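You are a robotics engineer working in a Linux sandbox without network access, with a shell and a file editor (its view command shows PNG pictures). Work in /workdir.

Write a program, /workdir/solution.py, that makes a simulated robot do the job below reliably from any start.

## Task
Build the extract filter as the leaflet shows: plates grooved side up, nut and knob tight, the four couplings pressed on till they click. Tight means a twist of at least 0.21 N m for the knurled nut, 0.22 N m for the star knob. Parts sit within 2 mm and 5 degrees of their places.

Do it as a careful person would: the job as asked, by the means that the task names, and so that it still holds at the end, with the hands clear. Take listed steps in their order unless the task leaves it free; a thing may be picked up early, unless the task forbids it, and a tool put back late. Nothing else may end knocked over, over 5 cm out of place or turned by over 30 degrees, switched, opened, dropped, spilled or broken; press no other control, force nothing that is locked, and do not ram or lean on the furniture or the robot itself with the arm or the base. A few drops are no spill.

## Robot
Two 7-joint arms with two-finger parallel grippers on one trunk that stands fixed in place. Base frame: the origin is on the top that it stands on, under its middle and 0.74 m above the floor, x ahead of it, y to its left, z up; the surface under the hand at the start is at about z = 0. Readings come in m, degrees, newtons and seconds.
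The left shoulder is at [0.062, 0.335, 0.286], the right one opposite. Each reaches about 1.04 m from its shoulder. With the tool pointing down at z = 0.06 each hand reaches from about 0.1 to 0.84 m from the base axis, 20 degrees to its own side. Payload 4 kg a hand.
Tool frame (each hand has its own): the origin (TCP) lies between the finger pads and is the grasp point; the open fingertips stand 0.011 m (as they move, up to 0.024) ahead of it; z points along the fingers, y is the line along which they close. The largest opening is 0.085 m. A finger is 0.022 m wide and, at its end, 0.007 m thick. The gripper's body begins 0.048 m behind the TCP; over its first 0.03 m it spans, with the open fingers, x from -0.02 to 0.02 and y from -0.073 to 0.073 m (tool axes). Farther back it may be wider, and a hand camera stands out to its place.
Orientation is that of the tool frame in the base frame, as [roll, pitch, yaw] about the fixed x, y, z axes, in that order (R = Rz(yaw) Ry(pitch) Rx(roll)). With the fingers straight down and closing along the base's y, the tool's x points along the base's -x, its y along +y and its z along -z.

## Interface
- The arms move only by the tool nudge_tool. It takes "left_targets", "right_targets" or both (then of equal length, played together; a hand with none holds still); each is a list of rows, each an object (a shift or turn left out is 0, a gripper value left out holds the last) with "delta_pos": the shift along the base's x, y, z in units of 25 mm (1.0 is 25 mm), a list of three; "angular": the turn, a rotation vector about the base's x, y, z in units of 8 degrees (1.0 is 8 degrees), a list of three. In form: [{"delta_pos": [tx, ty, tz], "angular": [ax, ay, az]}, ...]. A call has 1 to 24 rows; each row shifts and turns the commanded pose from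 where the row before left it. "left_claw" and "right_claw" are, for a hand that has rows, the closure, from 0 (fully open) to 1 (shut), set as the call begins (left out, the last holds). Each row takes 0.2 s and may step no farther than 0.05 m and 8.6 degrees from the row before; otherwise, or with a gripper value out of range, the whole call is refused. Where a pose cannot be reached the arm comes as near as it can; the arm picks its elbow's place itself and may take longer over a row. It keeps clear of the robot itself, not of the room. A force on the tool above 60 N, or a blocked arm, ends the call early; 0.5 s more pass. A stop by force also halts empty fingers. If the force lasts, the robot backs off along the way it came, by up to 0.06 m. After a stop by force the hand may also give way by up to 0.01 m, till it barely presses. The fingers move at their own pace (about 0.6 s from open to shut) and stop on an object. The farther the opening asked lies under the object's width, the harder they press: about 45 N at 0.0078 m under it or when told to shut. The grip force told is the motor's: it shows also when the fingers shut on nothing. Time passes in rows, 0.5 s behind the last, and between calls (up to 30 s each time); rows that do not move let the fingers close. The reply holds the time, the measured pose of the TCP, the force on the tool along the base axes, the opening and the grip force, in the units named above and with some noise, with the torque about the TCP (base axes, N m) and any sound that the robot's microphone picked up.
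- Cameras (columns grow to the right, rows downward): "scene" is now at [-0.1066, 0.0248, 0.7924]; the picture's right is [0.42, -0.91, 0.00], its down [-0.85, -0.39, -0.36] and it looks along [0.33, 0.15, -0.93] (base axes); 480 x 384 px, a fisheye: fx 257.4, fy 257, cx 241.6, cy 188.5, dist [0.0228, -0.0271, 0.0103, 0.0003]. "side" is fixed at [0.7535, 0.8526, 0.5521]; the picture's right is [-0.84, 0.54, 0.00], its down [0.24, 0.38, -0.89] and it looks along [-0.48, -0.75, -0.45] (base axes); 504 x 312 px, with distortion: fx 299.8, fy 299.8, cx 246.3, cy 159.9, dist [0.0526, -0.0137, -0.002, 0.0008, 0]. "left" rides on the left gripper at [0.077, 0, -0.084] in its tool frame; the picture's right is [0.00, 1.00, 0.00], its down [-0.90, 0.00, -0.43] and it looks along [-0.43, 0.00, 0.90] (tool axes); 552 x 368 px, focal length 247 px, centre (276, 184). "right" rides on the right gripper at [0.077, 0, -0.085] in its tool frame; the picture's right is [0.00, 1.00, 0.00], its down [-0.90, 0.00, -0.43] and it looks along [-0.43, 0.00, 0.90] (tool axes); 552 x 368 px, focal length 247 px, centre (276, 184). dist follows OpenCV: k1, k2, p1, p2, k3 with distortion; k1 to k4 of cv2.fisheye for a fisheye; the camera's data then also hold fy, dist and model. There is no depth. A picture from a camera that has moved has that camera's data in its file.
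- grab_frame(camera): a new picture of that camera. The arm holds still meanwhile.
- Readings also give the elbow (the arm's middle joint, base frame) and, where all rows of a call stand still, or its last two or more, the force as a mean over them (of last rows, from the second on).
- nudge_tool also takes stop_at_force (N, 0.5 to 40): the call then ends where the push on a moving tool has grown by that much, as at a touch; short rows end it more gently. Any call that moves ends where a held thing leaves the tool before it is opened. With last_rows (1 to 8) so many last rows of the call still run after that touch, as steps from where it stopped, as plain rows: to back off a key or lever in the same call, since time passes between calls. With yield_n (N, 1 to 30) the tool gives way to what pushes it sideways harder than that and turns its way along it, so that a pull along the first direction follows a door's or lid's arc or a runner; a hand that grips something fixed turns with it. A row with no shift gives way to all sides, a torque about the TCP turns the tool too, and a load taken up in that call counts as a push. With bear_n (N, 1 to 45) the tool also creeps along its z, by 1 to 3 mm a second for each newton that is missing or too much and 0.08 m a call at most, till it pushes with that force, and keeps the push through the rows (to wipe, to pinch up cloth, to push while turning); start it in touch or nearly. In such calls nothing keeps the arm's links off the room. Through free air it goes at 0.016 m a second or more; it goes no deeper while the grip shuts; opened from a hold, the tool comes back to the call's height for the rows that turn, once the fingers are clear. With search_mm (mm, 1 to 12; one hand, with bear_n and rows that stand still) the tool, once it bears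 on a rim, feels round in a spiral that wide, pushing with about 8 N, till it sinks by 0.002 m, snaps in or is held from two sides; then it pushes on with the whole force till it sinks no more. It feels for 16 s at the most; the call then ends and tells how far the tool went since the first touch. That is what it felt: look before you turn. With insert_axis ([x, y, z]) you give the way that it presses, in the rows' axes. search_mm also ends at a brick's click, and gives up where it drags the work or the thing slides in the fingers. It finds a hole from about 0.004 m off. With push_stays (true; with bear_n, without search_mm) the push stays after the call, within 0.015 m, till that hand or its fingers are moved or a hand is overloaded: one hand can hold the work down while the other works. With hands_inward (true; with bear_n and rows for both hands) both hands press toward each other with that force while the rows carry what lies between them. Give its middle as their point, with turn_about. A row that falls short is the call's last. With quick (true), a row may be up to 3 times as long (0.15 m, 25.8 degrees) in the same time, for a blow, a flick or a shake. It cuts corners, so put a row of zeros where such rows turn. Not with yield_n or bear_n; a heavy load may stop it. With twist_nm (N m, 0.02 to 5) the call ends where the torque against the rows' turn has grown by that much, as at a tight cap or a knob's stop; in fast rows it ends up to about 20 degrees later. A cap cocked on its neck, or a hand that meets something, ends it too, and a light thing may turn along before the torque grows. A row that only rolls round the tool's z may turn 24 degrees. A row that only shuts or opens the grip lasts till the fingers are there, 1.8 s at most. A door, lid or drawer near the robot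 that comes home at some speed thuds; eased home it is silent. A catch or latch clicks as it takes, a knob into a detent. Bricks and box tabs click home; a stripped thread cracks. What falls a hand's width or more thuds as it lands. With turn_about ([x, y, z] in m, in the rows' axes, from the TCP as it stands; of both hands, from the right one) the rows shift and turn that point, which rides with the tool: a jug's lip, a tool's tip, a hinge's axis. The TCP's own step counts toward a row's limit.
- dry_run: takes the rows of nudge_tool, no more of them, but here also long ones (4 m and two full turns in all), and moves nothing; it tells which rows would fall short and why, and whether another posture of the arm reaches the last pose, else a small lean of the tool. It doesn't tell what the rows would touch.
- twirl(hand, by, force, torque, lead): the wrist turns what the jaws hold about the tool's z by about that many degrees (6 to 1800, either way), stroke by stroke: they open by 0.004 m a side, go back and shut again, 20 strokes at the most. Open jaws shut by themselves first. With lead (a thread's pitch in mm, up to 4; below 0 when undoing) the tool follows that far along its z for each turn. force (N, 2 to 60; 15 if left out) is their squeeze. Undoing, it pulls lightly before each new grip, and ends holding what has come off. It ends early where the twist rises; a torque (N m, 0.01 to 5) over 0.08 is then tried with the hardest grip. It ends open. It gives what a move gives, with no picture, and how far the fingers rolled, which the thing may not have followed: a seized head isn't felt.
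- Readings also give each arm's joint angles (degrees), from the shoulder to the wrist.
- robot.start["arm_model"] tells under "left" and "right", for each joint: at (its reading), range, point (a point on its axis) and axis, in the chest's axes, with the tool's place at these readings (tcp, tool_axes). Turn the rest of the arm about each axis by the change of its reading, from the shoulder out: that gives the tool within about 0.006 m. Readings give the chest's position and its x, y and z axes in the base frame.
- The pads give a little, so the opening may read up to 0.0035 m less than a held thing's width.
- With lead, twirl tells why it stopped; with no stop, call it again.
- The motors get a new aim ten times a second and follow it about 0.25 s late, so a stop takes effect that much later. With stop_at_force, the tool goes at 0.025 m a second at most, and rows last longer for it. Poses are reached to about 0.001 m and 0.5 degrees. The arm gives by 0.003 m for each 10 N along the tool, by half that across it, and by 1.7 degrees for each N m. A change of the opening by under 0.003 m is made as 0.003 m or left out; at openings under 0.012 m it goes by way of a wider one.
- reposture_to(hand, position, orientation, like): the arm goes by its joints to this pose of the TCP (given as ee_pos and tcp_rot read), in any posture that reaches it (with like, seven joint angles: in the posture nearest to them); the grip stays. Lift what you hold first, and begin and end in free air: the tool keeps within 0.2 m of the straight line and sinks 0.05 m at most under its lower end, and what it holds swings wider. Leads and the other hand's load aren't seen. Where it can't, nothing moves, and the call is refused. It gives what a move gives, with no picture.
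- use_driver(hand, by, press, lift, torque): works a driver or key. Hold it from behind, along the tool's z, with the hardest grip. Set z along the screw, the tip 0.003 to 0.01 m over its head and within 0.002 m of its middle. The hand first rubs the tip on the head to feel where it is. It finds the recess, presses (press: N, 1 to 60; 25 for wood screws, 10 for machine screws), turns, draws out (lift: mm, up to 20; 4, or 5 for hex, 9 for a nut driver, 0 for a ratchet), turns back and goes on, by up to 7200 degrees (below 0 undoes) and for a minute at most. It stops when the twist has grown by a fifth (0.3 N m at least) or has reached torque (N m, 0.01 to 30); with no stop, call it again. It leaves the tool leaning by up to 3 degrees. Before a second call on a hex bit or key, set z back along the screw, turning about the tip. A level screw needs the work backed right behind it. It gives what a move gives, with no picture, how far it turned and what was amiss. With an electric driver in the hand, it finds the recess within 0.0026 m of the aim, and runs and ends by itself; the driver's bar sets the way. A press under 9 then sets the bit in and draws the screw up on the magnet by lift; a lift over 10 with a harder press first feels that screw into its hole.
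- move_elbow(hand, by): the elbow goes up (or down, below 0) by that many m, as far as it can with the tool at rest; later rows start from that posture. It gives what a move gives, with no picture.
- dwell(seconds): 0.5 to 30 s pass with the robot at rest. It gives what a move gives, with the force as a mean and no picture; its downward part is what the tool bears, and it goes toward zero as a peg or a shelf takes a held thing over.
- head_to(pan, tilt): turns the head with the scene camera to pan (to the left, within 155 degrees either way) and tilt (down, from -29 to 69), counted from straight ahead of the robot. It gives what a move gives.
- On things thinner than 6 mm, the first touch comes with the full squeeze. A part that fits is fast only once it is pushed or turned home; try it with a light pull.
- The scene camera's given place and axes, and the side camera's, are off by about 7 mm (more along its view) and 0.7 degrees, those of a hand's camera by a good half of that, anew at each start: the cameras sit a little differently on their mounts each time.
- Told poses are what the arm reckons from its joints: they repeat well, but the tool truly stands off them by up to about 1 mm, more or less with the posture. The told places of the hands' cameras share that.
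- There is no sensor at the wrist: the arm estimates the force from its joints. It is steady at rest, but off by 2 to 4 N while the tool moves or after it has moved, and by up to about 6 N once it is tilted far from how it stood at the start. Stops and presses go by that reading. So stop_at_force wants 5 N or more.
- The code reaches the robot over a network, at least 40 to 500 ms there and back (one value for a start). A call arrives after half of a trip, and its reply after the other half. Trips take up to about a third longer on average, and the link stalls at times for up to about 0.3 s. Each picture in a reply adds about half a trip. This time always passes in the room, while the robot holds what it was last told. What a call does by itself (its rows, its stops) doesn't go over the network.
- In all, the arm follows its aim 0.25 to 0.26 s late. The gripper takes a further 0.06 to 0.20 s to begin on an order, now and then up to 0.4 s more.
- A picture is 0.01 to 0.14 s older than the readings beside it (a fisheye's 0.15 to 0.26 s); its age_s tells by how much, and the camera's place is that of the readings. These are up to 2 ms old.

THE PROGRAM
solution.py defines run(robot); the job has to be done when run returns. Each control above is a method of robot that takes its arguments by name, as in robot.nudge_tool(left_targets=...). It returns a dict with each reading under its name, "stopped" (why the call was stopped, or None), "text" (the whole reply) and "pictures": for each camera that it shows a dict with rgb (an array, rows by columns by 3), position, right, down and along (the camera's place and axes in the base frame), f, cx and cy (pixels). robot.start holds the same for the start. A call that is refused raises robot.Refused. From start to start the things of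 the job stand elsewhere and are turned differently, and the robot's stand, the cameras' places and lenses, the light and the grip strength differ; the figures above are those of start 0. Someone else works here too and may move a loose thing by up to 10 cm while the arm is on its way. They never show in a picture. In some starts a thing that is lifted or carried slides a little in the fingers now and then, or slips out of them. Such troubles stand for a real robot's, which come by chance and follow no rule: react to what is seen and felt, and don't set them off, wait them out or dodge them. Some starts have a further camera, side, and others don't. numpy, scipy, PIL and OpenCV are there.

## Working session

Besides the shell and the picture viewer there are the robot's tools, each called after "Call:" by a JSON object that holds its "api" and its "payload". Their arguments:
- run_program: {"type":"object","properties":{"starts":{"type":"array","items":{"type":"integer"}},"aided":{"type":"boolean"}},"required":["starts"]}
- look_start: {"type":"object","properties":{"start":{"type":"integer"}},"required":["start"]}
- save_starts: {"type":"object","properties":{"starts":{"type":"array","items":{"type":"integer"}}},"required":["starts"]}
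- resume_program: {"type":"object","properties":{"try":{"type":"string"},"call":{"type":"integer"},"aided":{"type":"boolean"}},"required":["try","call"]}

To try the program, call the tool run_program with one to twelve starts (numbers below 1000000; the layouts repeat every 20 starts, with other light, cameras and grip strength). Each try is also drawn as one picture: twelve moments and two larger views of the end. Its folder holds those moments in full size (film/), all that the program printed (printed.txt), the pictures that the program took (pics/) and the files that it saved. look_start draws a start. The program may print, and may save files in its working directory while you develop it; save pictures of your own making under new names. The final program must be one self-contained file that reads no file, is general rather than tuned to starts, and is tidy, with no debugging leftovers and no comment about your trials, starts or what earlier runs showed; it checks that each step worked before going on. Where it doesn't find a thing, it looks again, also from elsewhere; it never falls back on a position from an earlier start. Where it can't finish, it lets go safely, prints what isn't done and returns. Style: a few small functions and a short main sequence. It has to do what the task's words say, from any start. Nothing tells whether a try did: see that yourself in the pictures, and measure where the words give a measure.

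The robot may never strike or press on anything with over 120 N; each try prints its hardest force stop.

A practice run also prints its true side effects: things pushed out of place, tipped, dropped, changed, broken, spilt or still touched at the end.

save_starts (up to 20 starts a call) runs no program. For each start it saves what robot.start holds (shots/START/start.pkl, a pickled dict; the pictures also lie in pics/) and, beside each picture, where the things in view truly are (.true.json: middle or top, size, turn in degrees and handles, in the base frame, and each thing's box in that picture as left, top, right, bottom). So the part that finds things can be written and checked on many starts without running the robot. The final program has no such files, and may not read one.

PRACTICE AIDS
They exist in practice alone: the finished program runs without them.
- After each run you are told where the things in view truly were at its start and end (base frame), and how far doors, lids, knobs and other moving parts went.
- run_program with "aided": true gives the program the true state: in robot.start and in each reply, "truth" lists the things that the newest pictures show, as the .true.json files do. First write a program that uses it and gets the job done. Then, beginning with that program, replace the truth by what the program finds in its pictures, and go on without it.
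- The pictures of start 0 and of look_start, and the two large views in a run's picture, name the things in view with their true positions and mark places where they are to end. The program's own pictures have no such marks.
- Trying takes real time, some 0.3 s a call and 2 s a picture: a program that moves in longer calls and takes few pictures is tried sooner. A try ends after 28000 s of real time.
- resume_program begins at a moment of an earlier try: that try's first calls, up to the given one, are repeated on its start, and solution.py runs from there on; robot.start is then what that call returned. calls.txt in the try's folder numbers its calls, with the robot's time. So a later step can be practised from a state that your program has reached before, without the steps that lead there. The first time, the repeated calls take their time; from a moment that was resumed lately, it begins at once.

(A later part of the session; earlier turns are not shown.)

View /workdir/tmp/a.png

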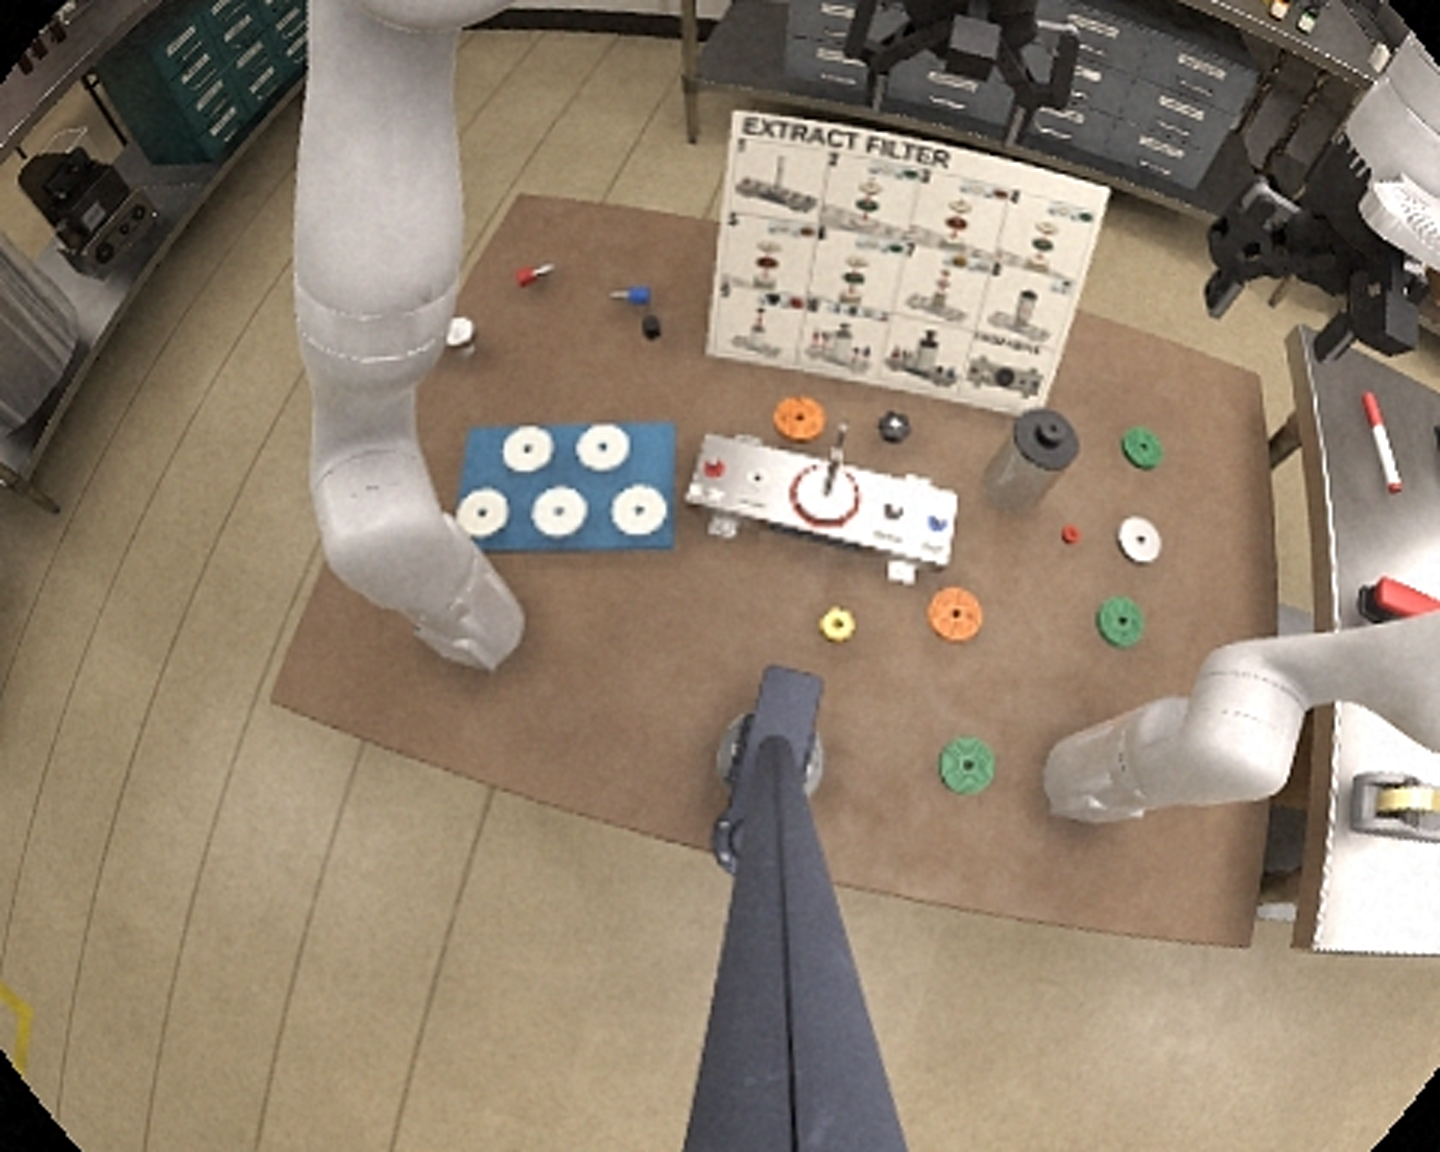

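```bash
cd /workdir; python3 -c "
import cv2,numpy as np
for k in range(4):
    ims=[]
    for s in range(k*6,k*6+6):
        a=cv2.imread(f'shots/{min(s,19)}/pics/000_scene.png')
        a=cv2.resize(a[20:370],None,fx=1.4,fy=1.4,interpolation=cv2.INTER_CUBIC)
        cv2.putText(a,str(s),(5,30),0,1,(0,255,255),2)
        ims.append(a)
    cv2.imwrite(f'tmp/m{k}.png',np.vstack([np.hstack(ims[:3]),np.hstack(ims[3:])]))
"; sed -n 90,300p tmp/truth.txt | cut -c1-90
```

```text
   outlet plate [0.197, -0.211, 0.005] [0.058, 0.058, 0.01] 132.0 0 {}
   outlet plate [0.578, -0.38, 0.005] [0.058, 0.058, 0.01] -60.0 0 {}
   pressure disc [0.362, -0.493, 0.005] [0.058, 0.058, 0.01] 123.0 0 {}
   sealing washer [0.414, -0.273, 0.004] [0.022, 0.021, 0.008] -139.0 0 {}
   star knob [0.333, -0.381, 0.013] [0.035, 0.04, 0.025] 154.0 0 {}
-- 7 ['scene', 'right', 'left', 'side'] [0.454, 0.0736, 0.399] [0.2893, -0.2403, 0.4343] [
   filter bell [0.35, -0.338, 0.068] [0.074, 0.074, 0.135] -96.0 0 {}
   inlet plate [0.131, -0.152, 0.005] [0.058, 0.058, 0.01] -103.0 0 {}
   inlet plate [0.476, -0.363, 0.005] [0.058, 0.058, 0.01] -104.0 0 {}
   inlet tail [0.433, 0.009, 0.011] [0.022, 0.022, 0.048] 69.0 90 {}
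   knurled nut [0.45, -0.074, 0.007] [0.032, 0.03, 0.014] 86.0 0 {}
   outlet plate [0.166, -0.026, 0.005] [0.058, 0.058, 0.01] 137.0 0 {}
   outlet plate [0.184, -0.502, 0.005] [0.058, 0.058, 0.01] 9.0 0 {}
   outlet plate [0.215, -0.348, 0.005] [0.058, 0.058, 0.01] 32.0 0 {}
   pressure disc [0.313, -0.215, 0.005] [0.058, 0.058, 0.01] 156.0 0 {}
   sealing washer [0.362, 0.003, 0.004] [0.022, 0.021, 0.008] 128.0 0 {}
   star knob [0.016, -0.104, 0.013] [0.035, 0.04, 0.025] 39.0 0 {}
-- 8 ['scene', 'right', 'left', 'side'] [0.4596, 0.0193, 0.3757] [0.3094, -0.3407, 0.4249]
   filter bell [0.406, 0.015, 0.068] [0.074, 0.074, 0.135] -179.0 0 {}
   inlet plate [0.163, -0.265, 0.005] [0.058, 0.058, 0.01] -151.0 0 {}
   inlet plate [0.346, -0.482, 0.005] [0.058, 0.058, 0.01] -59.0 0 {}
   inlet tail [0.158, 0.07, 0.011] [0.022, 0.022, 0.048] -152.0 90 {}
   knurled nut [0.242, -0.306, 0.007] [0.032, 0.03, 0.014] -173.0 0 {}
   outlet plate [0.2, -0.007, 0.005] [0.058, 0.058, 0.01] 89.0 0 {}
   outlet plate [0.357, -0.281, 0.005] [0.058, 0.058, 0.01] -46.0 0 {}
   outlet plate [0.454, -0.5, 0.005] [0.058, 0.058, 0.01] -71.0 0 {}
   pressure disc [0.5, -0.372, 0.005] [0.058, 0.058, 0.01] 119.0 0 {}
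   sealing washer [0.318, -0.369, 0.004] [0.022, 0.021, 0.008] 175.0 0 {}
   star knob [0.234, -0.409, 0.013] [0.035, 0.04, 0.025] 136.0 0 {}
-- 9 ['scene', 'right', 'left', 'side'] [0.3379, 0.1658, 0.4092] [0.3446, -0.1502, 0.4028]
   filter bell [0.355, -0.239, 0.068] [0.074, 0.074, 0.135] 6.0 0 {}
   inlet plate [0.134, 0.117, 0.005] [0.058, 0.058, 0.01] 165.0 0 {}
   inlet plate [0.275, -0.086, 0.005] [0.058, 0.058, 0.01] -139.0 0 {}
   inlet tail [0.222, 0.592, 0.011] [0.022, 0.022, 0.048] 87.0 90 {}
   knurled nut [0.416, -0.102, 0.007] [0.032, 0.03, 0.014] 101.0 0 {}
   outlet plate [0.415, 0.016, 0.005] [0.058, 0.058, 0.01] -155.0 0 {}
   outlet plate [0.471, -0.198, 0.005] [0.058, 0.058, 0.01] -92.0 0 {}
   outlet plate [0.582, -0.145, 0.005] [0.058, 0.058, 0.01] 38.0 0 {}
   pressure disc [0.469, -0.405, 0.005] [0.058, 0.058, 0.01] -40.0 0 {}
   sealing washer [0.031, -0.126, 0.004] [0.022, 0.021, 0.008] -46.0 0 {}
   star knob [0.09, -0.224, 0.013] [0.035, 0.04, 0.025] -167.0 0 {}
-- 10 ['scene', 'right', 'left', 'side'] [0.3524, 0.1306, 0.4316] [0.3411, -0.1583, 0.4659
   filter bell [0.182, 0.036, 0.068] [0.074, 0.074, 0.135] 112.0 0 {}
   inlet plate [0.096, -0.094, 0.005] [0.058, 0.058, 0.01] -170.0 0 {}
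   inlet plate [0.383, -0.013, 0.005] [0.058, 0.058, 0.01] -71.0 0 {}
   inlet tail [0.456, 0.574, 0.011] [0.022, 0.022, 0.048] -127.0 90 {}
   knurled nut [0.387, 0.079, 0.007] [0.032, 0.03, 0.014] -20.0 0 {}
   outlet plate [0.147, 0.141, 0.005] [0.058, 0.058, 0.01] -35.0 0 {}
   outlet plate [0.161, -0.233, 0.005] [0.058, 0.058, 0.01] 9.0 0 {}
   outlet plate [0.411, -0.106, 0.005] [0.058, 0.058, 0.01] 95.0 0 {}
   pressure disc [0.42, -0.269, 0.005] [0.058, 0.058, 0.01] 54.0 0 {}
   sealing washer [0.287, -0.124, 0.004] [0.022, 0.021, 0.008] -98.0 0 {}
   star knob [0.231, -0.094, 0.013] [0.035, 0.04, 0.025] -5.0 0 {}
-- 11 ['scene', 'right', 'left', 'side'] [0.4598, -0.003, 0.3854] [0.4083, -0.4279, 0.413]
   filter bell [0.159, -0.015, 0.068] [0.074, 0.074, 0.135] -66.0 0 {}
   inlet plate [0.374, -0.006, 0.005] [0.058, 0.058, 0.01] -100.0 0 {}
   inlet plate [0.386, -0.41, 0.005] [0.058, 0.058, 0.01] 170.0 0 {}
   inlet tail [0.56, 0.427, 0.011] [0.022, 0.022, 0.048] -12.0 90 {}
   knurled nut [0.397, -0.234, 0.007] [0.032, 0.03, 0.014] 98.0 0 {}
   outlet plate [0.158, -0.341, 0.005] [0.058, 0.058, 0.01] 64.0 0 {}
   outlet plate [0.2, -0.473, 0.005] [0.058, 0.058, 0.01] 57.0 0 {}
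   outlet plate [0.515, -0.263, 0.005] [0.058, 0.058, 0.01] 56.0 0 {}
   pressure disc [0.298, -0.203, 0.005] [0.058, 0.058, 0.01] 143.0 0 {}
   sealing washer [0.323, -0.306, 0.004] [0.022, 0.021, 0.008] 119.0 0 {}
   star knob [0.111, -0.239, 0.013] [0.035, 0.04, 0.025] 43.0 0 {}
-- 12 ['scene', 'right', 'left', 'side'] [0.376, -0.0125, 0.4693] [0.3942, -0.4881, 0.3639
   filter bell [0.411, -0.4, 0.068] [0.074, 0.074, 0.135] -15.0 0 {}
   inlet plate [0.176, -0.375, 0.005] [0.058, 0.058, 0.01] -89.0 0 {}
   inlet plate [0.403, -0.136, 0.005] [0.058, 0.058, 0.01] 154.0 0 {}
   inlet tail [0.412, -0.043, 0.011] [0.022, 0.022, 0.048] -101.0 90 {}
   knurled nut [0.133, -0.492, 0.007] [0.032, 0.03, 0.014] -162.0 0 {}
   outlet plate [0.023, -0.195, 0.005] [0.058, 0.058, 0.01] -52.0 0 {}
   outlet plate [0.328, -0.497, 0.005] [0.058, 0.058, 0.01] -96.0 0 {}
   outlet plate [0.438, -0.584, 0.005] [0.058, 0.058, 0.01] -130.0 0 {}
   pressure disc [0.326, -0.274, 0.005] [0.058, 0.058, 0.01] 12.0 0 {}
   sealing washer [0.507, -0.347, 0.004] [0.022, 0.021, 0.008] 15.0 0 {}
   star knob [0.538, -0.541, 0.013] [0.035, 0.04, 0.025] 38.0 0 {}
-- 13 ['scene', 'right', 'left', 'side'] [0.2595, 0.2722, 0.4616] [0.4559, 0.0581, 0.3815]
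   filter bell [0.351, -0.036, 0.068] [0.074, 0.074, 0.135] -124.0 0 {}
   inlet plate [0.232, -0.062, 0.005] [0.058, 0.058, 0.01] 13.0 0 {}
   inlet plate [0.263, -0.286, 0.005] [0.058, 0.058, 0.01] 142.0 0 {}
   inlet tail [0.272, 0.345, 0.011] [0.022, 0.022, 0.048] -83.0 90 {}
   knurled nut [0.54, -0.126, 0.007] [0.032, 0.03, 0.014] 12.0 0 {}
   outlet plate [0.094, 0.076, 0.005] [0.058, 0.058, 0.01] -36.0 0 {}
   outlet plate [0.131, -0.051, 0.005] [0.058, 0.058, 0.01] -27.0 0 {}
   outlet plate [0.354, -0.161, 0.005] [0.058, 0.058, 0.01] -47.0 0 {}
   pressure disc [0.183, -0.149, 0.005] [0.058, 0.058, 0.01] 2.0 0 {}
   sealing washer [0.388, 0.057, 0.004] [0.022, 0.021, 0.008] -65.0 0 {}
   star knob [0.472, -0.231, 0.013] [0.035, 0.04, 0.025] 81.0 0 {}
-- 14 ['scene', 'right', 'left', 'side'] [0.3735, 0.0472, 0.4608] [0.3521, -0.2959, 0.3607
   filter bell [0.246, -0.227, 0.068] [0.074, 0.074, 0.135] 79.0 0 {}
   inlet plate [0.188, -0.468, 0.005] [0.058, 0.058, 0.01] -152.0 0 {}
   inlet plate [0.352, -0.324, 0.005] [0.058, 0.058, 0.01] -19.0 0 {}
   inlet tail [0.171, -0.093, 0.011] [0.022, 0.022, 0.048] -132.0 90 {}
   knurled nut [0.236, -0.564, 0.007] [0.032, 0.03, 0.014] 0.0 0 {}
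   outlet plate [0.066, -0.205, 0.005] [0.058, 0.058, 0.01] 159.0 0 {}
   outlet plate [0.26, -0.328, 0.005] [0.058, 0.058, 0.01] -121.0 0 {}
   outlet plate [0.331, -0.047, 0.005] [0.058, 0.058, 0.01] 150.0 0 {}
   pressure disc [0.302, -0.432, 0.005] [0.058, 0.058, 0.01] -97.0 0 {}
   pressure gauge [0.464, 0.343, 0.021] [0.044, 0.044, 0.042] 135.0 0 {}
   star knob [0.351, -0.519, 0.013] [0.035, 0.04, 0.025] -83.0 0 {}
-- 15 ['scene', 'right', 'left', 'side'] [0.4595, -0.0184, 0.3702] [0.342, -0.4224, 0.4419
   filter bell [0.39, -0.291, 0.068] [0.074, 0.074, 0.135] -115.0 0 {}
   inlet plate [0.276, -0.322, 0.005] [0.058, 0.058, 0.01] -170.0 0 {}
   inlet plate [0.47, -0.531, 0.005] [0.058, 0.058, 0.01] 76.0 0 {}
   inlet tail [0.356, -0.097, 0.011] [0.022, 0.022, 0.048] -64.0 90 {}
   knurled nut [0.274, -0.406, 0.007] [0.032, 0.03, 0.014] 108.0 0 {}
   outlet plate [0.131, -0.192, 0.005] [0.058, 0.058, 0.01] 8.0 0 {}
   outlet plate [0.222, -0.502, 0.005] [0.058, 0.058, 0.01] -160.0 0 {}
   outlet plate [0.57, -0.399, 0.005] [0.058, 0.058, 0.01] 56.0 0 {}
   pressure disc [0.41, -0.423, 0.005] [0.058, 0.058, 0.01] -63.0 0 {}
   sealing washer [0.192, -0.299, 0.004] [0.022, 0.021, 0.008] -41.0 0 {}
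   star knob [0.255, -0.591, 0.013] [0.035, 0.04, 0.025] -172.0 0 {}
-- 16 ['scene', 'right', 'left', 'side'] [0.3624, 0.1001, 0.4401] [0.3391, -0.1623, 0.3938
   filter bell [0.406, 0.082, 0.068] [0.074, 0.074, 0.135] -12.0 0 {}
   inlet plate [0.263, -0.213, 0.005] [0.058, 0.058, 0.01] -23.0 0 {}
   inlet plate [0.42, -0.395, 0.005] [0.058, 0.058, 0.01] 143.0 0 {}
   inlet tail [0.218, 0.179, 0.011] [0.022, 0.022, 0.048] -14.0 90 {}
   knurled nut [0.212, -0.066, 0.007] [0.032, 0.03, 0.014] -72.0 0 {}
   outlet plate [0.112, 0.127, 0.005] [0.058, 0.058, 0.01] 3.0 0 {}
   outlet plate [0.503, -0.169, 0.005] [0.058, 0.058, 0.01] 84.0 0 {}
   outlet plate [0.611, -0.2, 0.005] [0.058, 0.058, 0.01] -82.0 0 {}
   pressure disc [0.405, -0.277, 0.005] [0.058, 0.058, 0.01] 178.0 0 {}
   sealing washer [0.256, -0.375, 0.004] [0.022, 0.021, 0.008] 90.0 0 {}
   star knob [0.37, -0.162, 0.013] [0.035, 0.04, 0.025] 36.0 0 {}
-- 17 ['scene', 'right', 'left', 'side'] [0.4591, 0.0147, 0.4352] [0.3364, -0.313, 0.3753]
   filter bell [0.412, -0.278, 0.068] [0.074, 0.074, 0.135] -87.0 0 {}
   inlet plate [0.351, -0.57, 0.005] [0.058, 0.058, 0.01] -101.0 0 {}
   inlet plate [0.463, -0.366, 0.005] [0.058, 0.058, 0.01] -84.0 0 {}
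   inlet tail [0.408, 0.282, 0.011] [0.022, 0.022, 0.048] -160.0 90 {}
   knurled nut [0.233, -0.306, 0.007] [0.032, 0.03, 0.014] 137.0 0 {}
   outlet plate [0.199, -0.11, 0.005] [0.058, 0.058, 0.01] -76.0 0 {}
   outlet plate [0.207, -0.383, 0.005] [0.058, 0.058, 0.01] -117.0 0 {}
   outlet plate [0.489, -0.466, 0.005] [0.058, 0.058, 0.01] 23.0 0 {}
   pressure disc [0.167, -0.493, 0.005] [0.058, 0.058, 0.01] -119.0 0 {}
   sealing washer [0.385, -0.145, 0.004] [0.022, 0.021, 0.008] -151.0 0 {}
   star knob [0.303, -0.485, 0.013] [0.035, 0.04, 0.025] 111.0 0 {}
-- 18 ['scene', 'right', 'left', 'side'] [0.4534, 0.0776, 0.3675] [0.3423, -0.3072, 0.388]
   filter bell [0.349, -0.033, 0.068] [0.074, 0.074, 0.135] -9.0 0 {}
   inlet plate [0.154, 0.057, 0.005] [0.058, 0.058, 0.01] 68.0 0 {}
   inlet plate [0.251, -0.152, 0.005] [0.058, 0.058, 0.01] -179.0 0 {}
   inlet tail [0.371, 0.448, 0.011] [0.022, 0.022, 0.048] 39.0 90 {}
   knurled nut [0.098, -0.441, 0.007] [0.032, 0.03, 0.014] 154.0 0 {}
   outlet plate [0.028, -0.222, 0.005] [0.058, 0.058, 0.01] -125.0 0 {}
   outlet plate [0.117, -0.141, 0.005] [0.058, 0.058, 0.01] 81.0 0 {}
   outlet plate [0.219, -0.318, 0.005] [0.058, 0.058, 0.01] 148.0 0 {}
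   pressure disc [0.412, -0.264, 0.005] [0.058, 0.058, 0.01] 172.0 0 {}
   sealing washer [0.473, -0.218, 0.004] [0.022, 0.021, 0.008] -5.0 0 {}
   star knob [0.324, -0.281, 0.013] [0.035, 0.04, 0.025] -142.0 0 {}
-- 19 ['scene', 'right', 'left', 'side'] [0.459, -0.0211, 0.4024] [0.3576, -0.4089, 0.4295
   filter bell [0.351, -0.241, 0.068] [0.074, 0.074, 0.135] -166.0 0 {}
   inlet plate [0.4, -0.125, 0.005] [0.058, 0.058, 0.01] 108.0 0 {}
   inlet plate [0.443, -0.399, 0.005] [0.058, 0.058, 0.01] 51.0 0 {}
   inlet tail [0.065, 0.141, 0.011] [0.022, 0.022, 0.048] -32.0 90 {}
   knurled nut [0.421, -0.005, 0.007] [0.032, 0.03, 0.014] 161.0 0 {}
   outlet plate [0.136, -0.072, 0.005] [0.058, 0.058, 0.01] 92.0 0 {}
   outlet plate [0.189, -0.199, 0.005] [0.058, 0.058, 0.01] 171.0 0 {}
   outlet plate [0.308, -0.397, 0.005] [0.058, 0.058, 0.01] -141.0 0 {}
   pressure disc [0.539, -0.362, 0.005] [0.058, 0.058, 0.01] -22.0 0 {}
   sealing washer [0.388, -0.324, 0.004] [0.022, 0.021, 0.008] 29.0 0 {}
   star knob [0.126, -0.418, 0.013] [0.035, 0.04, 0.025] -139.0 0 {}
```

View /workdir/tmp/m0.png

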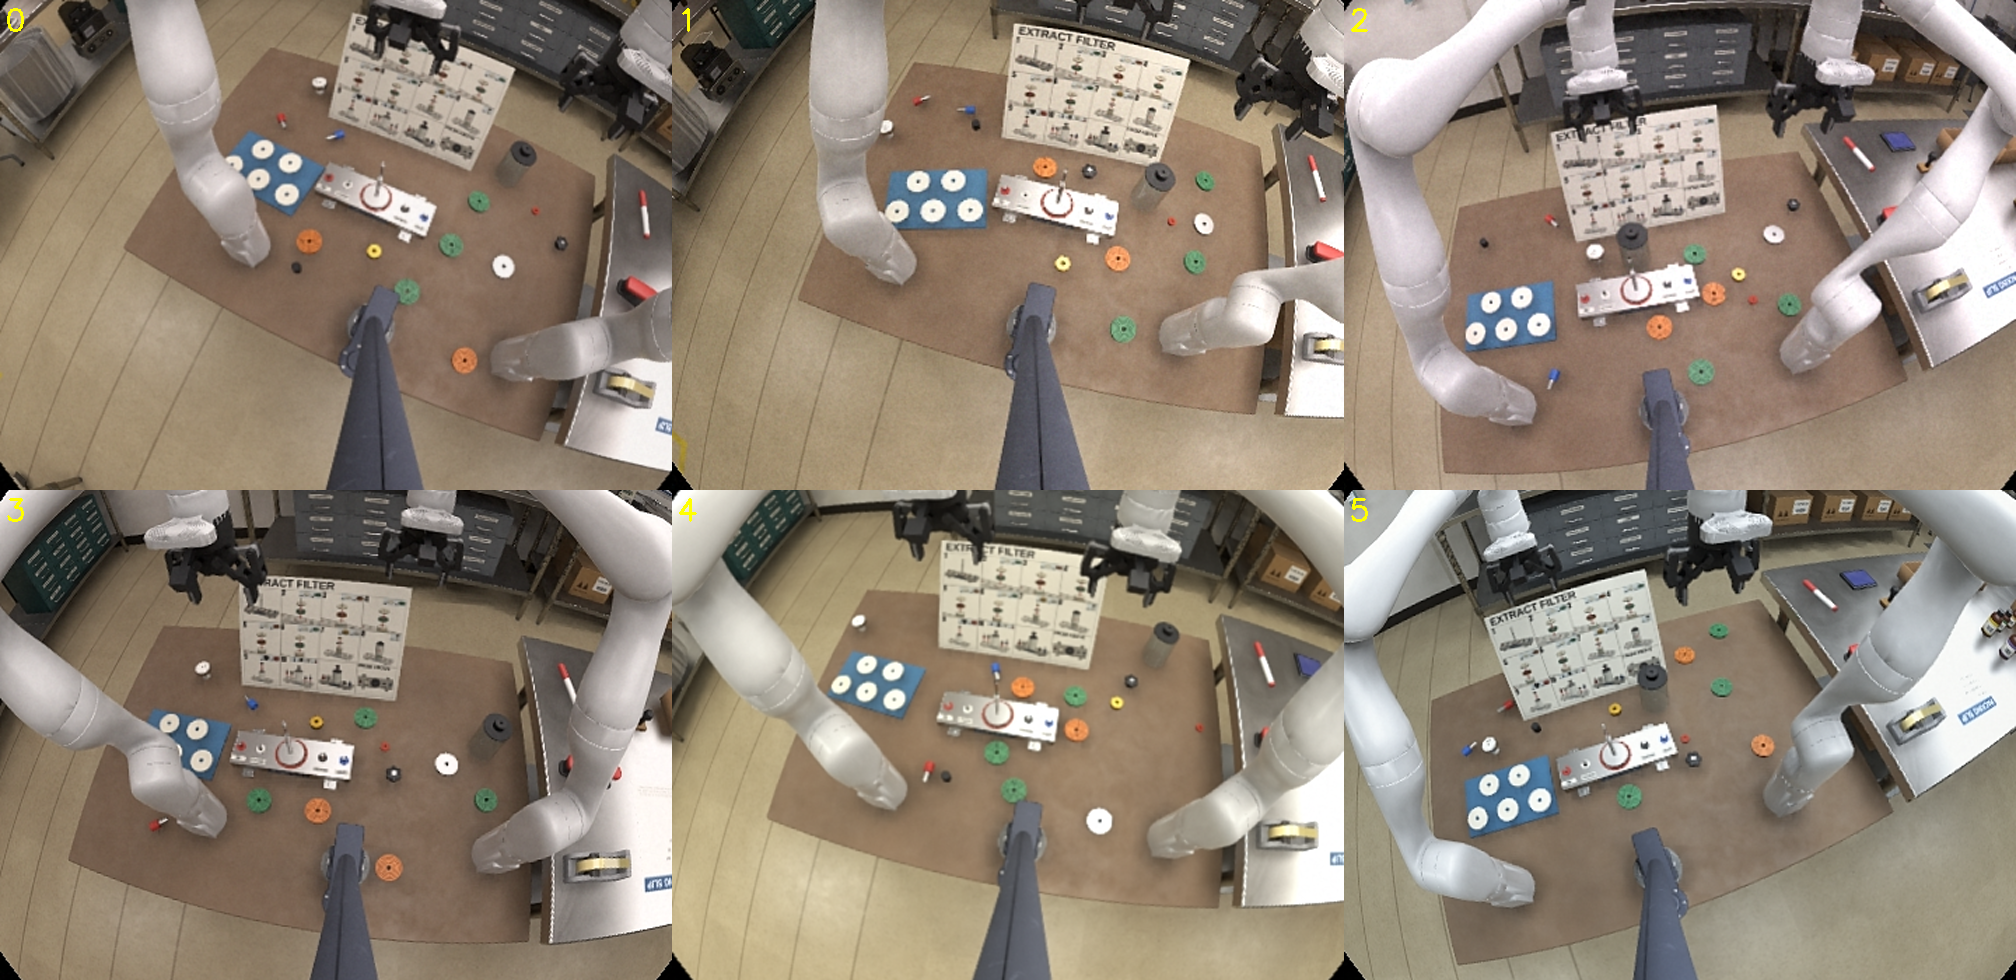

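View /workdir/tmp/m1.png

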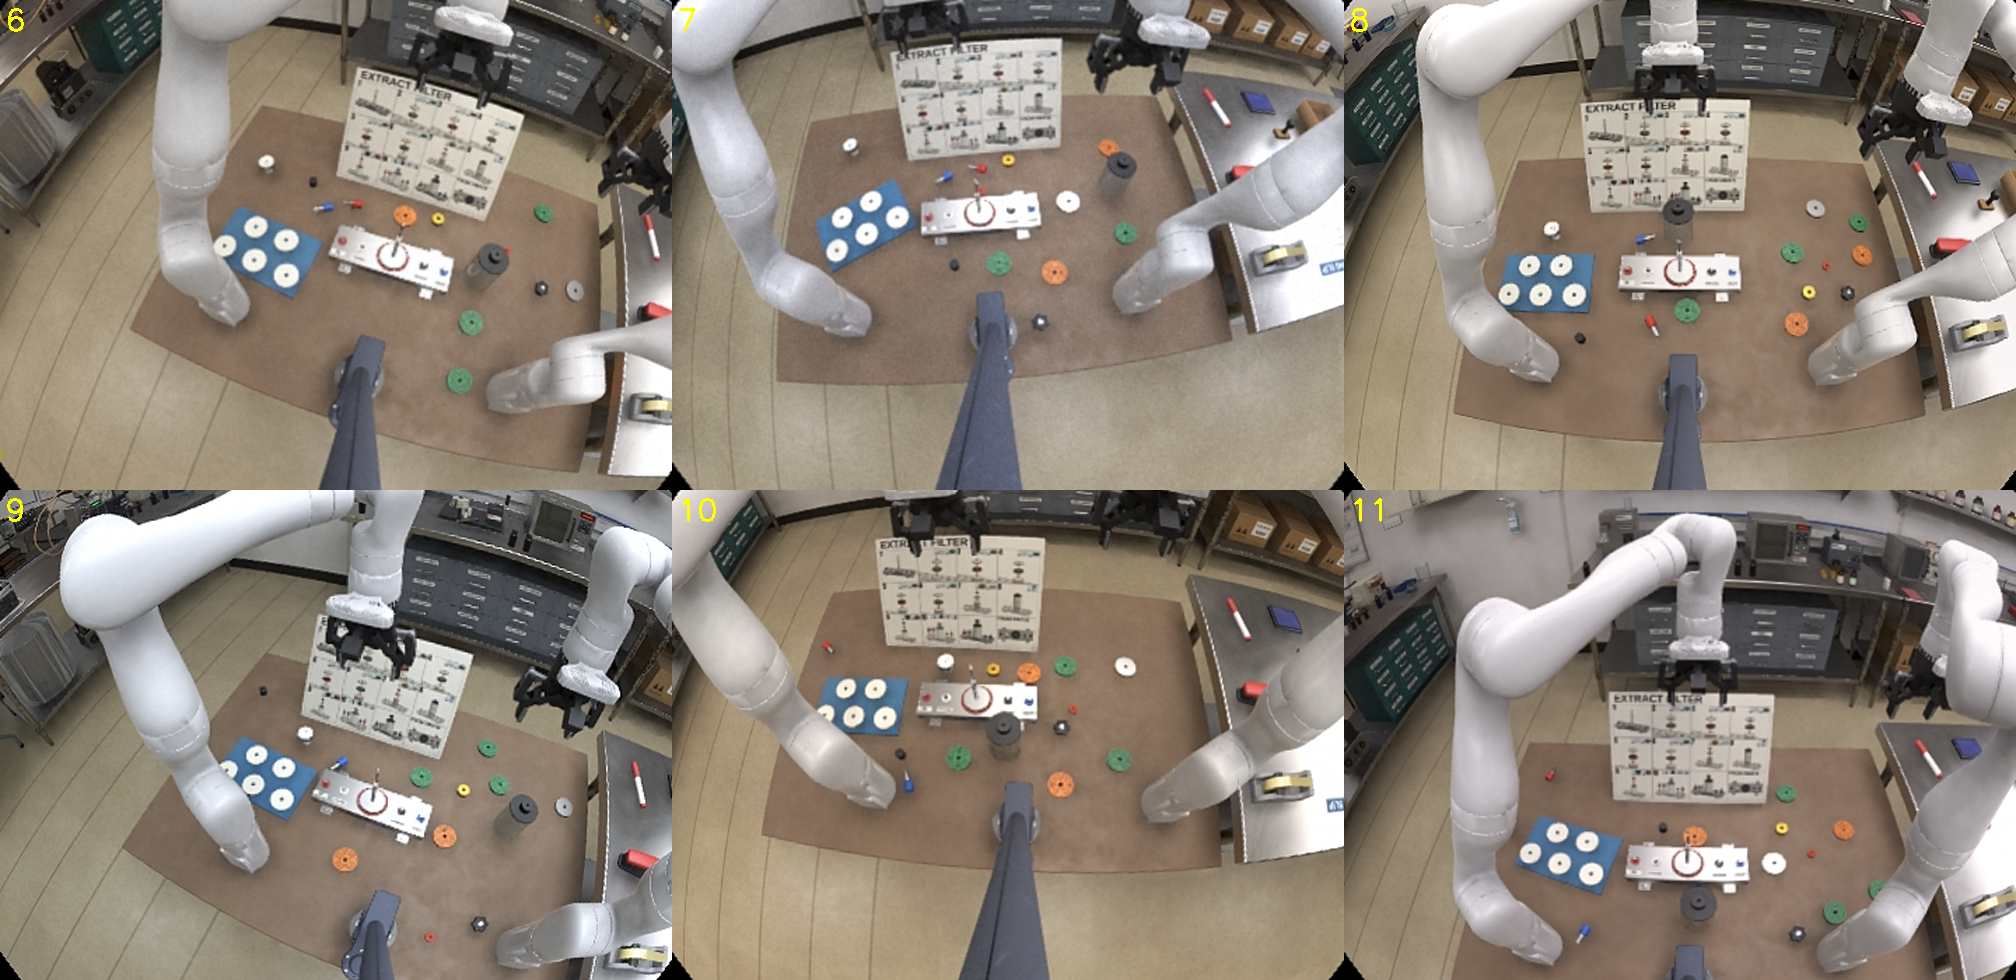

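View /workdir/tmp/m2.png

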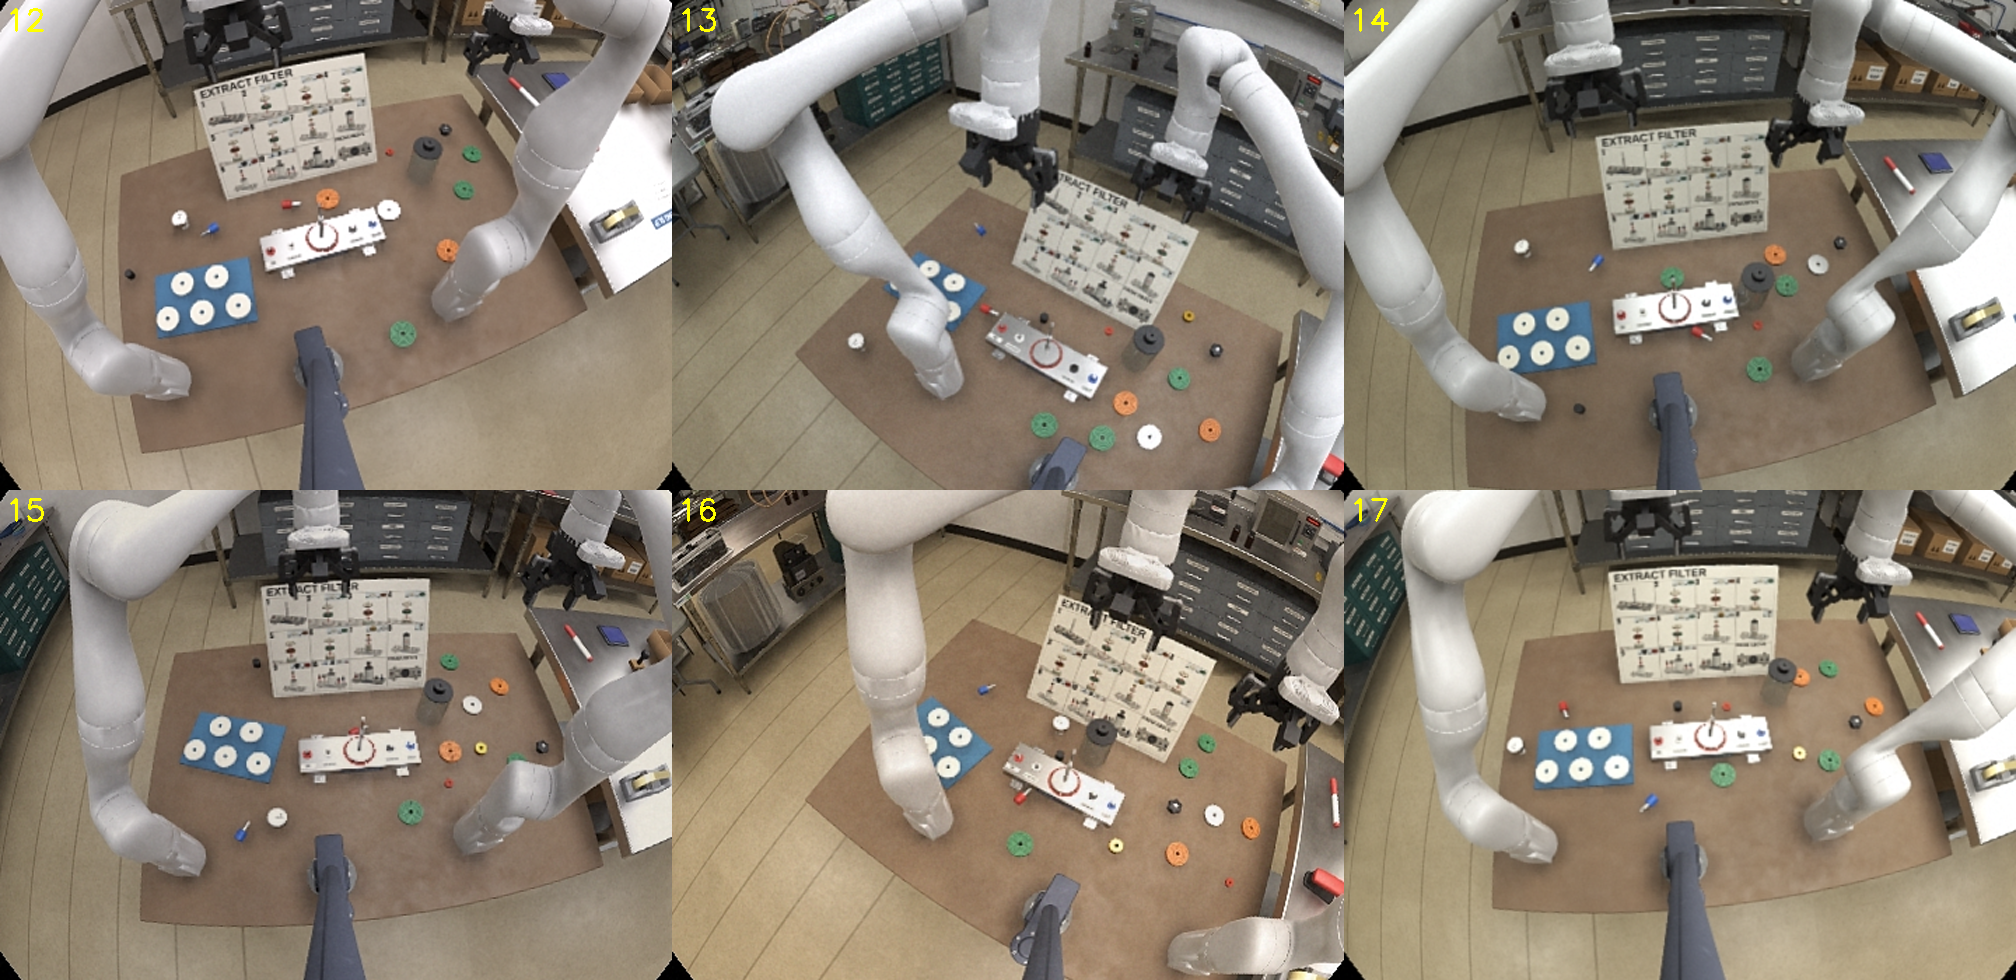

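```bash
cd /workdir; cat > geo.py <<'E'
import numpy as np, cv2, json, pickle
def rays(c, uv):
    uv=np.atleast_2d(np.array(uv,float))
    K=np.array([[c['f'],0,c['cx']],[0,c.get('fy',c['f']),c['cy']],[0,0,1]])
    if c.get('model')=='fisheye': n=cv2.fisheye.undistortPoints(uv[:,None],K,np.array(c['dist']))[:,0]
    elif 'dist' in c: n=cv2.undistortPoints(uv[:,None],K,np.array(c['dist'],float))[:,0]
    else: n=(uv-[c['cx'],c['cy']])/c['f']
    d=n[:,:1]*np.array(c['right'])+n[:,1:]*np.array(c['down'])+np.array(c['along'])
    return d/np.linalg.norm(d,axis=1)[:,None]
def plane(c,uv,z):
    d=rays(c,uv); p=np.array(c['position']); return p+d*((z-p[2])/d[:,2])[:,None]
def proj(c,P):
    P=np.atleast_2d(P)-np.array(c['position']); Q=np.stack([P@np.array(c[k]) for k in('right','down','along')],1)
    K=np.array([[c['f'],0,c['cx']],[0,c.get('fy',c['f']),c['cy']],[0,0,1]])
    if c.get('model')=='fisheye': return cv2.fisheye.projectPoints(Q[:,None],np.zeros(3),np.zeros(3),K,np.array(c['dist']))[0][:,0]
    if 'dist' in c: return cv2.projectPoints(Q,np.zeros(3),np.zeros(3),K,np.array(c['dist'],float))[0][:,0]
    return Q[:,:2]/Q[:,2:]*c['f']+[c['cx'],c['cy']]
def tri(*obs):
    A=np.zeros((3,3));b=np.zeros(3)
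    for c,uv in obs:
        d=rays(c,uv)[0]; M=np.eye(3)-np.outer(d,d); A+=M; b+=M@np.array(c['position'])
    return np.linalg.solve(A,b)
def load(p):
    c=json.load(open(p[:-4]+'.json')); c['rgb']=cv2.imread(p)[:,:,::-1].copy(); return c
E
python3 -c "
from geo import *
L,R,S,D=[load(f'shots/0/pics/000_{n}.png') for n in('left','right','scene','side')]
print(tri((L,(177,177)),(R,(313,176))), tri((L,(378,173)),(R,(489,173))))
print(plane(L,[(177,177),(378,173)],0.0))
print(tri((L,(159,338)),(R,(329,320))))
print(tri((S,(367,67)),(R,(329,320))))
print(plane(L,[(188,44),(188,100),(356,44),(356,100)],0.03))
"
```

```text
[ 0.48869394 -0.08835746  0.01004687] [ 0.4882699   0.3404738  -0.00575619]
[[ 4.92019037e-01 -9.26066019e-02  0.00000000e+00]
 [ 4.85156372e-01  3.37792933e-01  5.55111512e-17]]
[ 0.68891602 -0.07535797  0.22885012]
[ 0.65161676 -0.08410821  0.2616425 ]
[[ 0.24533962 -0.02015339  0.03      ]
 [ 0.33115456 -0.03377333  0.03      ]
 [ 0.24681698  0.25023135  0.03      ]
 [ 0.33279699  0.26172369  0.03      ]]
```

```bash
cd /workdir; cat > lib0.py <<'E'
import numpy as np, cv2
from scipy.spatial.transform import Rotation as Rot
DOWN = np.diag([-1.0, 1.0, -1.0])
def Rz(a): return Rot.from_euler('z', a, degrees=True).as_matrix()
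def Ry(a): return Rot.from_euler('y', a, degrees=True).as_matrix()
def Rx(a): return Rot.from_euler('x', a, degrees=True).as_matrix()
class Arm:
    def __init__(s, robot, side):
        s.robot, s.side = robot, side
        s.r = robot.start
    @property
    def p(s): return np.array(s.r[s.side + '_ee_pos'], float)
    @property
    def R(s): return Rot.from_euler('xyz', s.r[s.side + '_tcp_rot'], degrees=True).as_matrix()
    @property
    def q(s): return np.array(s.r[s.side + '_joint angles'], float)
    def rows(s, p, R, step=0.045, turn=8.0):
        d = np.array(p) - s.p
        w = np.degrees(Rot.from_matrix(R @ s.R.T).as_rotvec())
        n = max(1, int(np.ceil(max(np.linalg.norm(d) / step, np.linalg.norm(w) / turn))))
        return [dict(delta_pos=list(d / n / 0.025), angular=list(w / n / 8))] * n
    def play(s, rows, claw=None, **kw):
        for i in range(0, len(rows), 24):
            a = {s.side + '_targets': rows[i:i + 24]}
            if claw is not None: a[s.side + '_claw'] = claw
            s.r = s.robot.nudge_tool(**a, **kw)
            if s.r['stopped']: break
        return s.r
    def go(s, p, R=None, claw=None, step=0.045, turn=8.0, **kw):
        R = s.R if R is None else R
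        s.play(s.rows(p, R, step, turn), claw, **kw)
        print(s.side, 'go', np.round(p, 4), '->', s.p, 'rot err %.1f' % np.degrees(Rot.from_matrix(R @ s.R.T).magnitude()), s.q, 'F', s.r[s.side + '_contact_force'], 't', s.r['time_s'], s.r['stopped'])
        return s.r
    def look(s):
        return s.robot.grab_frame(camera=s.side)['pictures'][s.side]
    def cam_to(s, target, R, dist):
        along = R @ np.array([-0.4295, 0, 0.903])
        s.go(np.array(target) - dist * along - R @ np.array([0.077, 0, -0.084]), R)
E
cat lib0.py > solution.py; cat >> solution.py <<'E'
def run(robot):
    L, Rr = Arm(robot, 'left'), Arm(robot, 'right')
    Rr.go([0.33, -0.40, 0.42])
    print(Rr.r['text']); print(Rr.r.keys(), Rr.r['pictures'].keys())
    R = Ry(-25) @ DOWN
    for y in (0.235, 0.02):
        for t in (0.75, 0.47, 0.2):
            L.cam_to([0.49 + 0.19 * t, y, 0.24 * t], R, 0.16)
            L.look()
        L.go(L.p + [-0.05, 0, 0.2])
    L.cam_to([0.29, 0.115, 0.03], DOWN, 0.3); L.look()
    L.cam_to([0.29, 0.22, 0.03], DOWN, 0.17); L.look()
    L.cam_to([0.41, 0.437, 0.01], DOWN, 0.16); L.look()
    L.cam_to([0.41, 0.29, 0.01], DOWN, 0.16); L.look()
    L.cam_to([0.41, 0.29, 0.01], DOWN, 0.26)
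    L.cam_to([0.56, 0.39, 0.01], DOWN, 0.26); L.look()
    L.cam_to([0.26, 0.39, 0.01], DOWN, 0.26); 
    L.cam_to([0.26, 0.39, 0.01], DOWN, 0.17); L.look()
    L.cam_to([0.26, 0.39, 0.01], DOWN, 0.36); 
    Rr.cam_to([0.27, -0.17, 0.01], DOWN, 0.17); Rr.look()
    Rr.cam_to([0.43, -0.33, 0.01], DOWN, 0.17); Rr.look()
    Rr.cam_to([0.43, -0.33, 0.01], DOWN, 0.3);
    Rr.cam_to([0.53, -0.2, 0.1], DOWN, 0.22); Rr.look()
E
```

```text
(no output)
```

Call:
{"api": "run_program", "payload": {"starts": [0]}}

```text
start 0: the program ran to its end; ended at 41 s after 37 calls; force stops 0; side effects: none; picture: runs/003_start0/film.png
truly, at the start (base frame, m): outlet plate middle [0.262, -0.102, 0.005], turned 9.0 degrees; filter pad middle [0.226, 0.486, 0.019], turned -95.0 degrees; inlet plate middle [0.018, -0.226, 0.005], turned 73.0 degrees; filter pad middle [0.218, 0.398, 0.019], turned -95.0 degrees; outlet plate middle [0.409, -0.135, 0.005], turned 78.0 degrees; filter pad middle [0.21, 0.31, 0.019], turned -95.0 degrees; inlet plate middle [0.127, 0.208, 0.005], turned 64.0 degrees; filter pad middle [0.302, 0.434, 0.019], turned -95.0 degrees; outlet plate middle [0.112, -0.044, 0.005], turned -75.0 degrees; filter pad middle [0.293, 0.347, 0.019], turned -95.0 degrees; pressure disc middle [0.266, -0.245, 0.005], turned 150.0 degrees; filter bell middle [0.532, -0.192, 0.068], turned 133.0 degrees; sealing washer middle [0.461, -0.298, 0.004], turned -111.0 degrees; knurled nut middle [0.167, 0.062, 0.007], turned 64.0 degrees; star knob middle [0.394, -0.389, 0.013], turned -110.0 degrees; inlet tail middle [0.411, 0.437, 0.011], turned -135.0 degrees
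truly, at the end (base frame, m): outlet plate middle [0.262, -0.102, 0.005], turned 9.0 degrees; filter pad middle [0.226, 0.486, 0.019], turned -95.0 degrees; inlet plate middle [0.018, -0.226, 0.005], turned 73.0 degrees; filter pad middle [0.218, 0.398, 0.019], turned -95.0 degrees; outlet plate middle [0.409, -0.135, 0.005], turned 78.0 degrees; filter pad middle [0.21, 0.31, 0.019], turned -95.0 degrees; inlet plate middle [0.127, 0.208, 0.005], turned 64.0 degrees; filter pad middle [0.302, 0.434, 0.019], turned -95.0 degrees; outlet plate middle [0.112, -0.044, 0.005], turned -75.0 degrees; filter pad middle [0.293, 0.347, 0.019], turned -95.0 degrees; pressure disc middle [0.266, -0.245, 0.005], turned 150.0 degrees; filter bell middle [0.532, -0.192, 0.068], turned 133.0 degrees; sealing washer middle [0.461, -0.298, 0.004], turned -111.0 degrees; knurled nut middle [0.167, 0.062, 0.007], turned 64.0 degrees; star knob middle [0.394, -0.389, 0.013], turned -110.0 degrees; inlet tail middle [0.411, 0.437, 0.011], turned -135.0 degrees
ft go [0.6144 0.02   0.2383] -> [0.6153 0.0195 0.2375] rot err 0.5 [ 32.1  34.4  -6.9  77.2  24.4  51.  130.4] F [-0.4, -0.7, 0.0] t 11.7 None
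left go [0.5612 0.02   0.1711] -> [0.5614 0.021  0.1723] rot err 0.5 [ 37.5  32.9  -3.4  93.8  30.1  37.  118.3] F [-0.4, -0.5, 2.4] t 12.8 None
left go [0.5099 0.02   0.1063] -> [0.5098 0.0197 0.106 ] rot err 0.0 [ 47.2  35.4   4.6 104.9  35.1  25.4 106.1] F [0.7, -1.6, 0.3] t 13.8 None
left go [0.4598 0.0197 0.306 ] -> [0.4585 0.0198 0.307 ] rot err 0.1 [ 43.8  15.9  -6.7  93.4  25.   56.7 118.7] F [-0.1, -1.2, 1.3] t 15.4 None
left go [0.2381 0.115  0.2169] -> [0.239  0.1159 0.2161] rot err 0.2 [ 37.3   3.4 -13.3 121.7   1.1  55.  128.9] F [-1.0, -1.5, 1.8] t 17.1 None
left go [0.294  0.22   0.0995] -> [0.2941 0.2196 0.1   ] rot err 0.6 [ 23.8  16.4  -1.3 136.6   0.6  27.5 154.1] F [0.1, -1.0, 1.6] t 18.7 None
left go [0.4183 0.437  0.0705] -> [0.4183 0.435  0.0712] rot err 0.4 [-32.   32.1 -21.2 118.5  20.8  32.7 176.4] F [-0.4, -0.3, 0.2] t 21.4 None
left go [0.4183 0.29   0.0705] -> [0.4182 0.2917 0.0704] rot err 0.4 [-14.5  32.8 -27.8 120.2  26.9  33.4 147.7] F [0.5, -1.3, 0.0] t 23.6 None
left go [0.3753 0.29   0.1608] -> [0.3754 0.2893 0.1601] rot err 0.5 [-24.   17.4 -38.4 121.6  15.5  45.2 155.7] F [-0.5, -0.7, 0.9] t 24.8 None
left go [0.5253 0.39   0.1608] -> [0.5245 0.3889 0.1604] rot err 0.4 [-29.6  35.2 -35.2  93.6  22.9  59.  167.1] F [-1.0, -1.6, -0.3] t 27.1 None
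left go [0.2253 0.39   0.1608] -> [0.2259 0.391  0.1614] rot err 0.1 [-109.6   19.2 -103.7  141.3   26.2   46.3  166.5] F [-0.2, -1.3, 0.8] t 29.6 None
left go [0.264  0.39   0.0795] -> [0.264  0.3895 0.0797] rot err 0.2 [-60.5  28.3 -57.6 144.8  52.9  30.  137.4] F [-0.9, -2.0, 1.5] t 30.9 None
left go [0.1824 0.39   0.2511] -> [0.1832 0.391  0.2513] rot err 0.1 [-122.4   37.6 -137.2  132.3   25.1   78.3  153.2] F [-0.5, -0.8, 0.2] t 33.8 None
right go [ 0.274  -0.17    0.0795] -> [ 0.2733 -0.1699  0.0809] rot err 0.3 [ 65.   22.6  35.8 138.  -29.4  26.4 175.4] F [0.6, 0.8, -0.5] t 36.6 None
right go [ 0.434  -0.33    0.0795] -> [ 0.4348 -0.3305  0.0791] rot err 0.2 [ -2.8  29.3  -3.6 118.1   3.6  32.7 176.6] F [0.5, 1.0, -0.6] t 38.6 None
right go [ 0.3782 -0.33    0.1969] -> [ 0.378  -0.3295  0.1975] rot err 0.2 [-22.2  11.2 -25.5 117.9   6.   52.  173.3] F [0.7, 1.0, -0.6] t 39.9 None
right go [ 0.5125 -0.2     0.2147] -> [ 0.5132 -0.1996  0.2146] rot err 0.4 [ -1.1  29.5 -26.2  88.3  13.6  65.6 152.4] F [0.5, -0.1, -1.1] t 41.4 None
```

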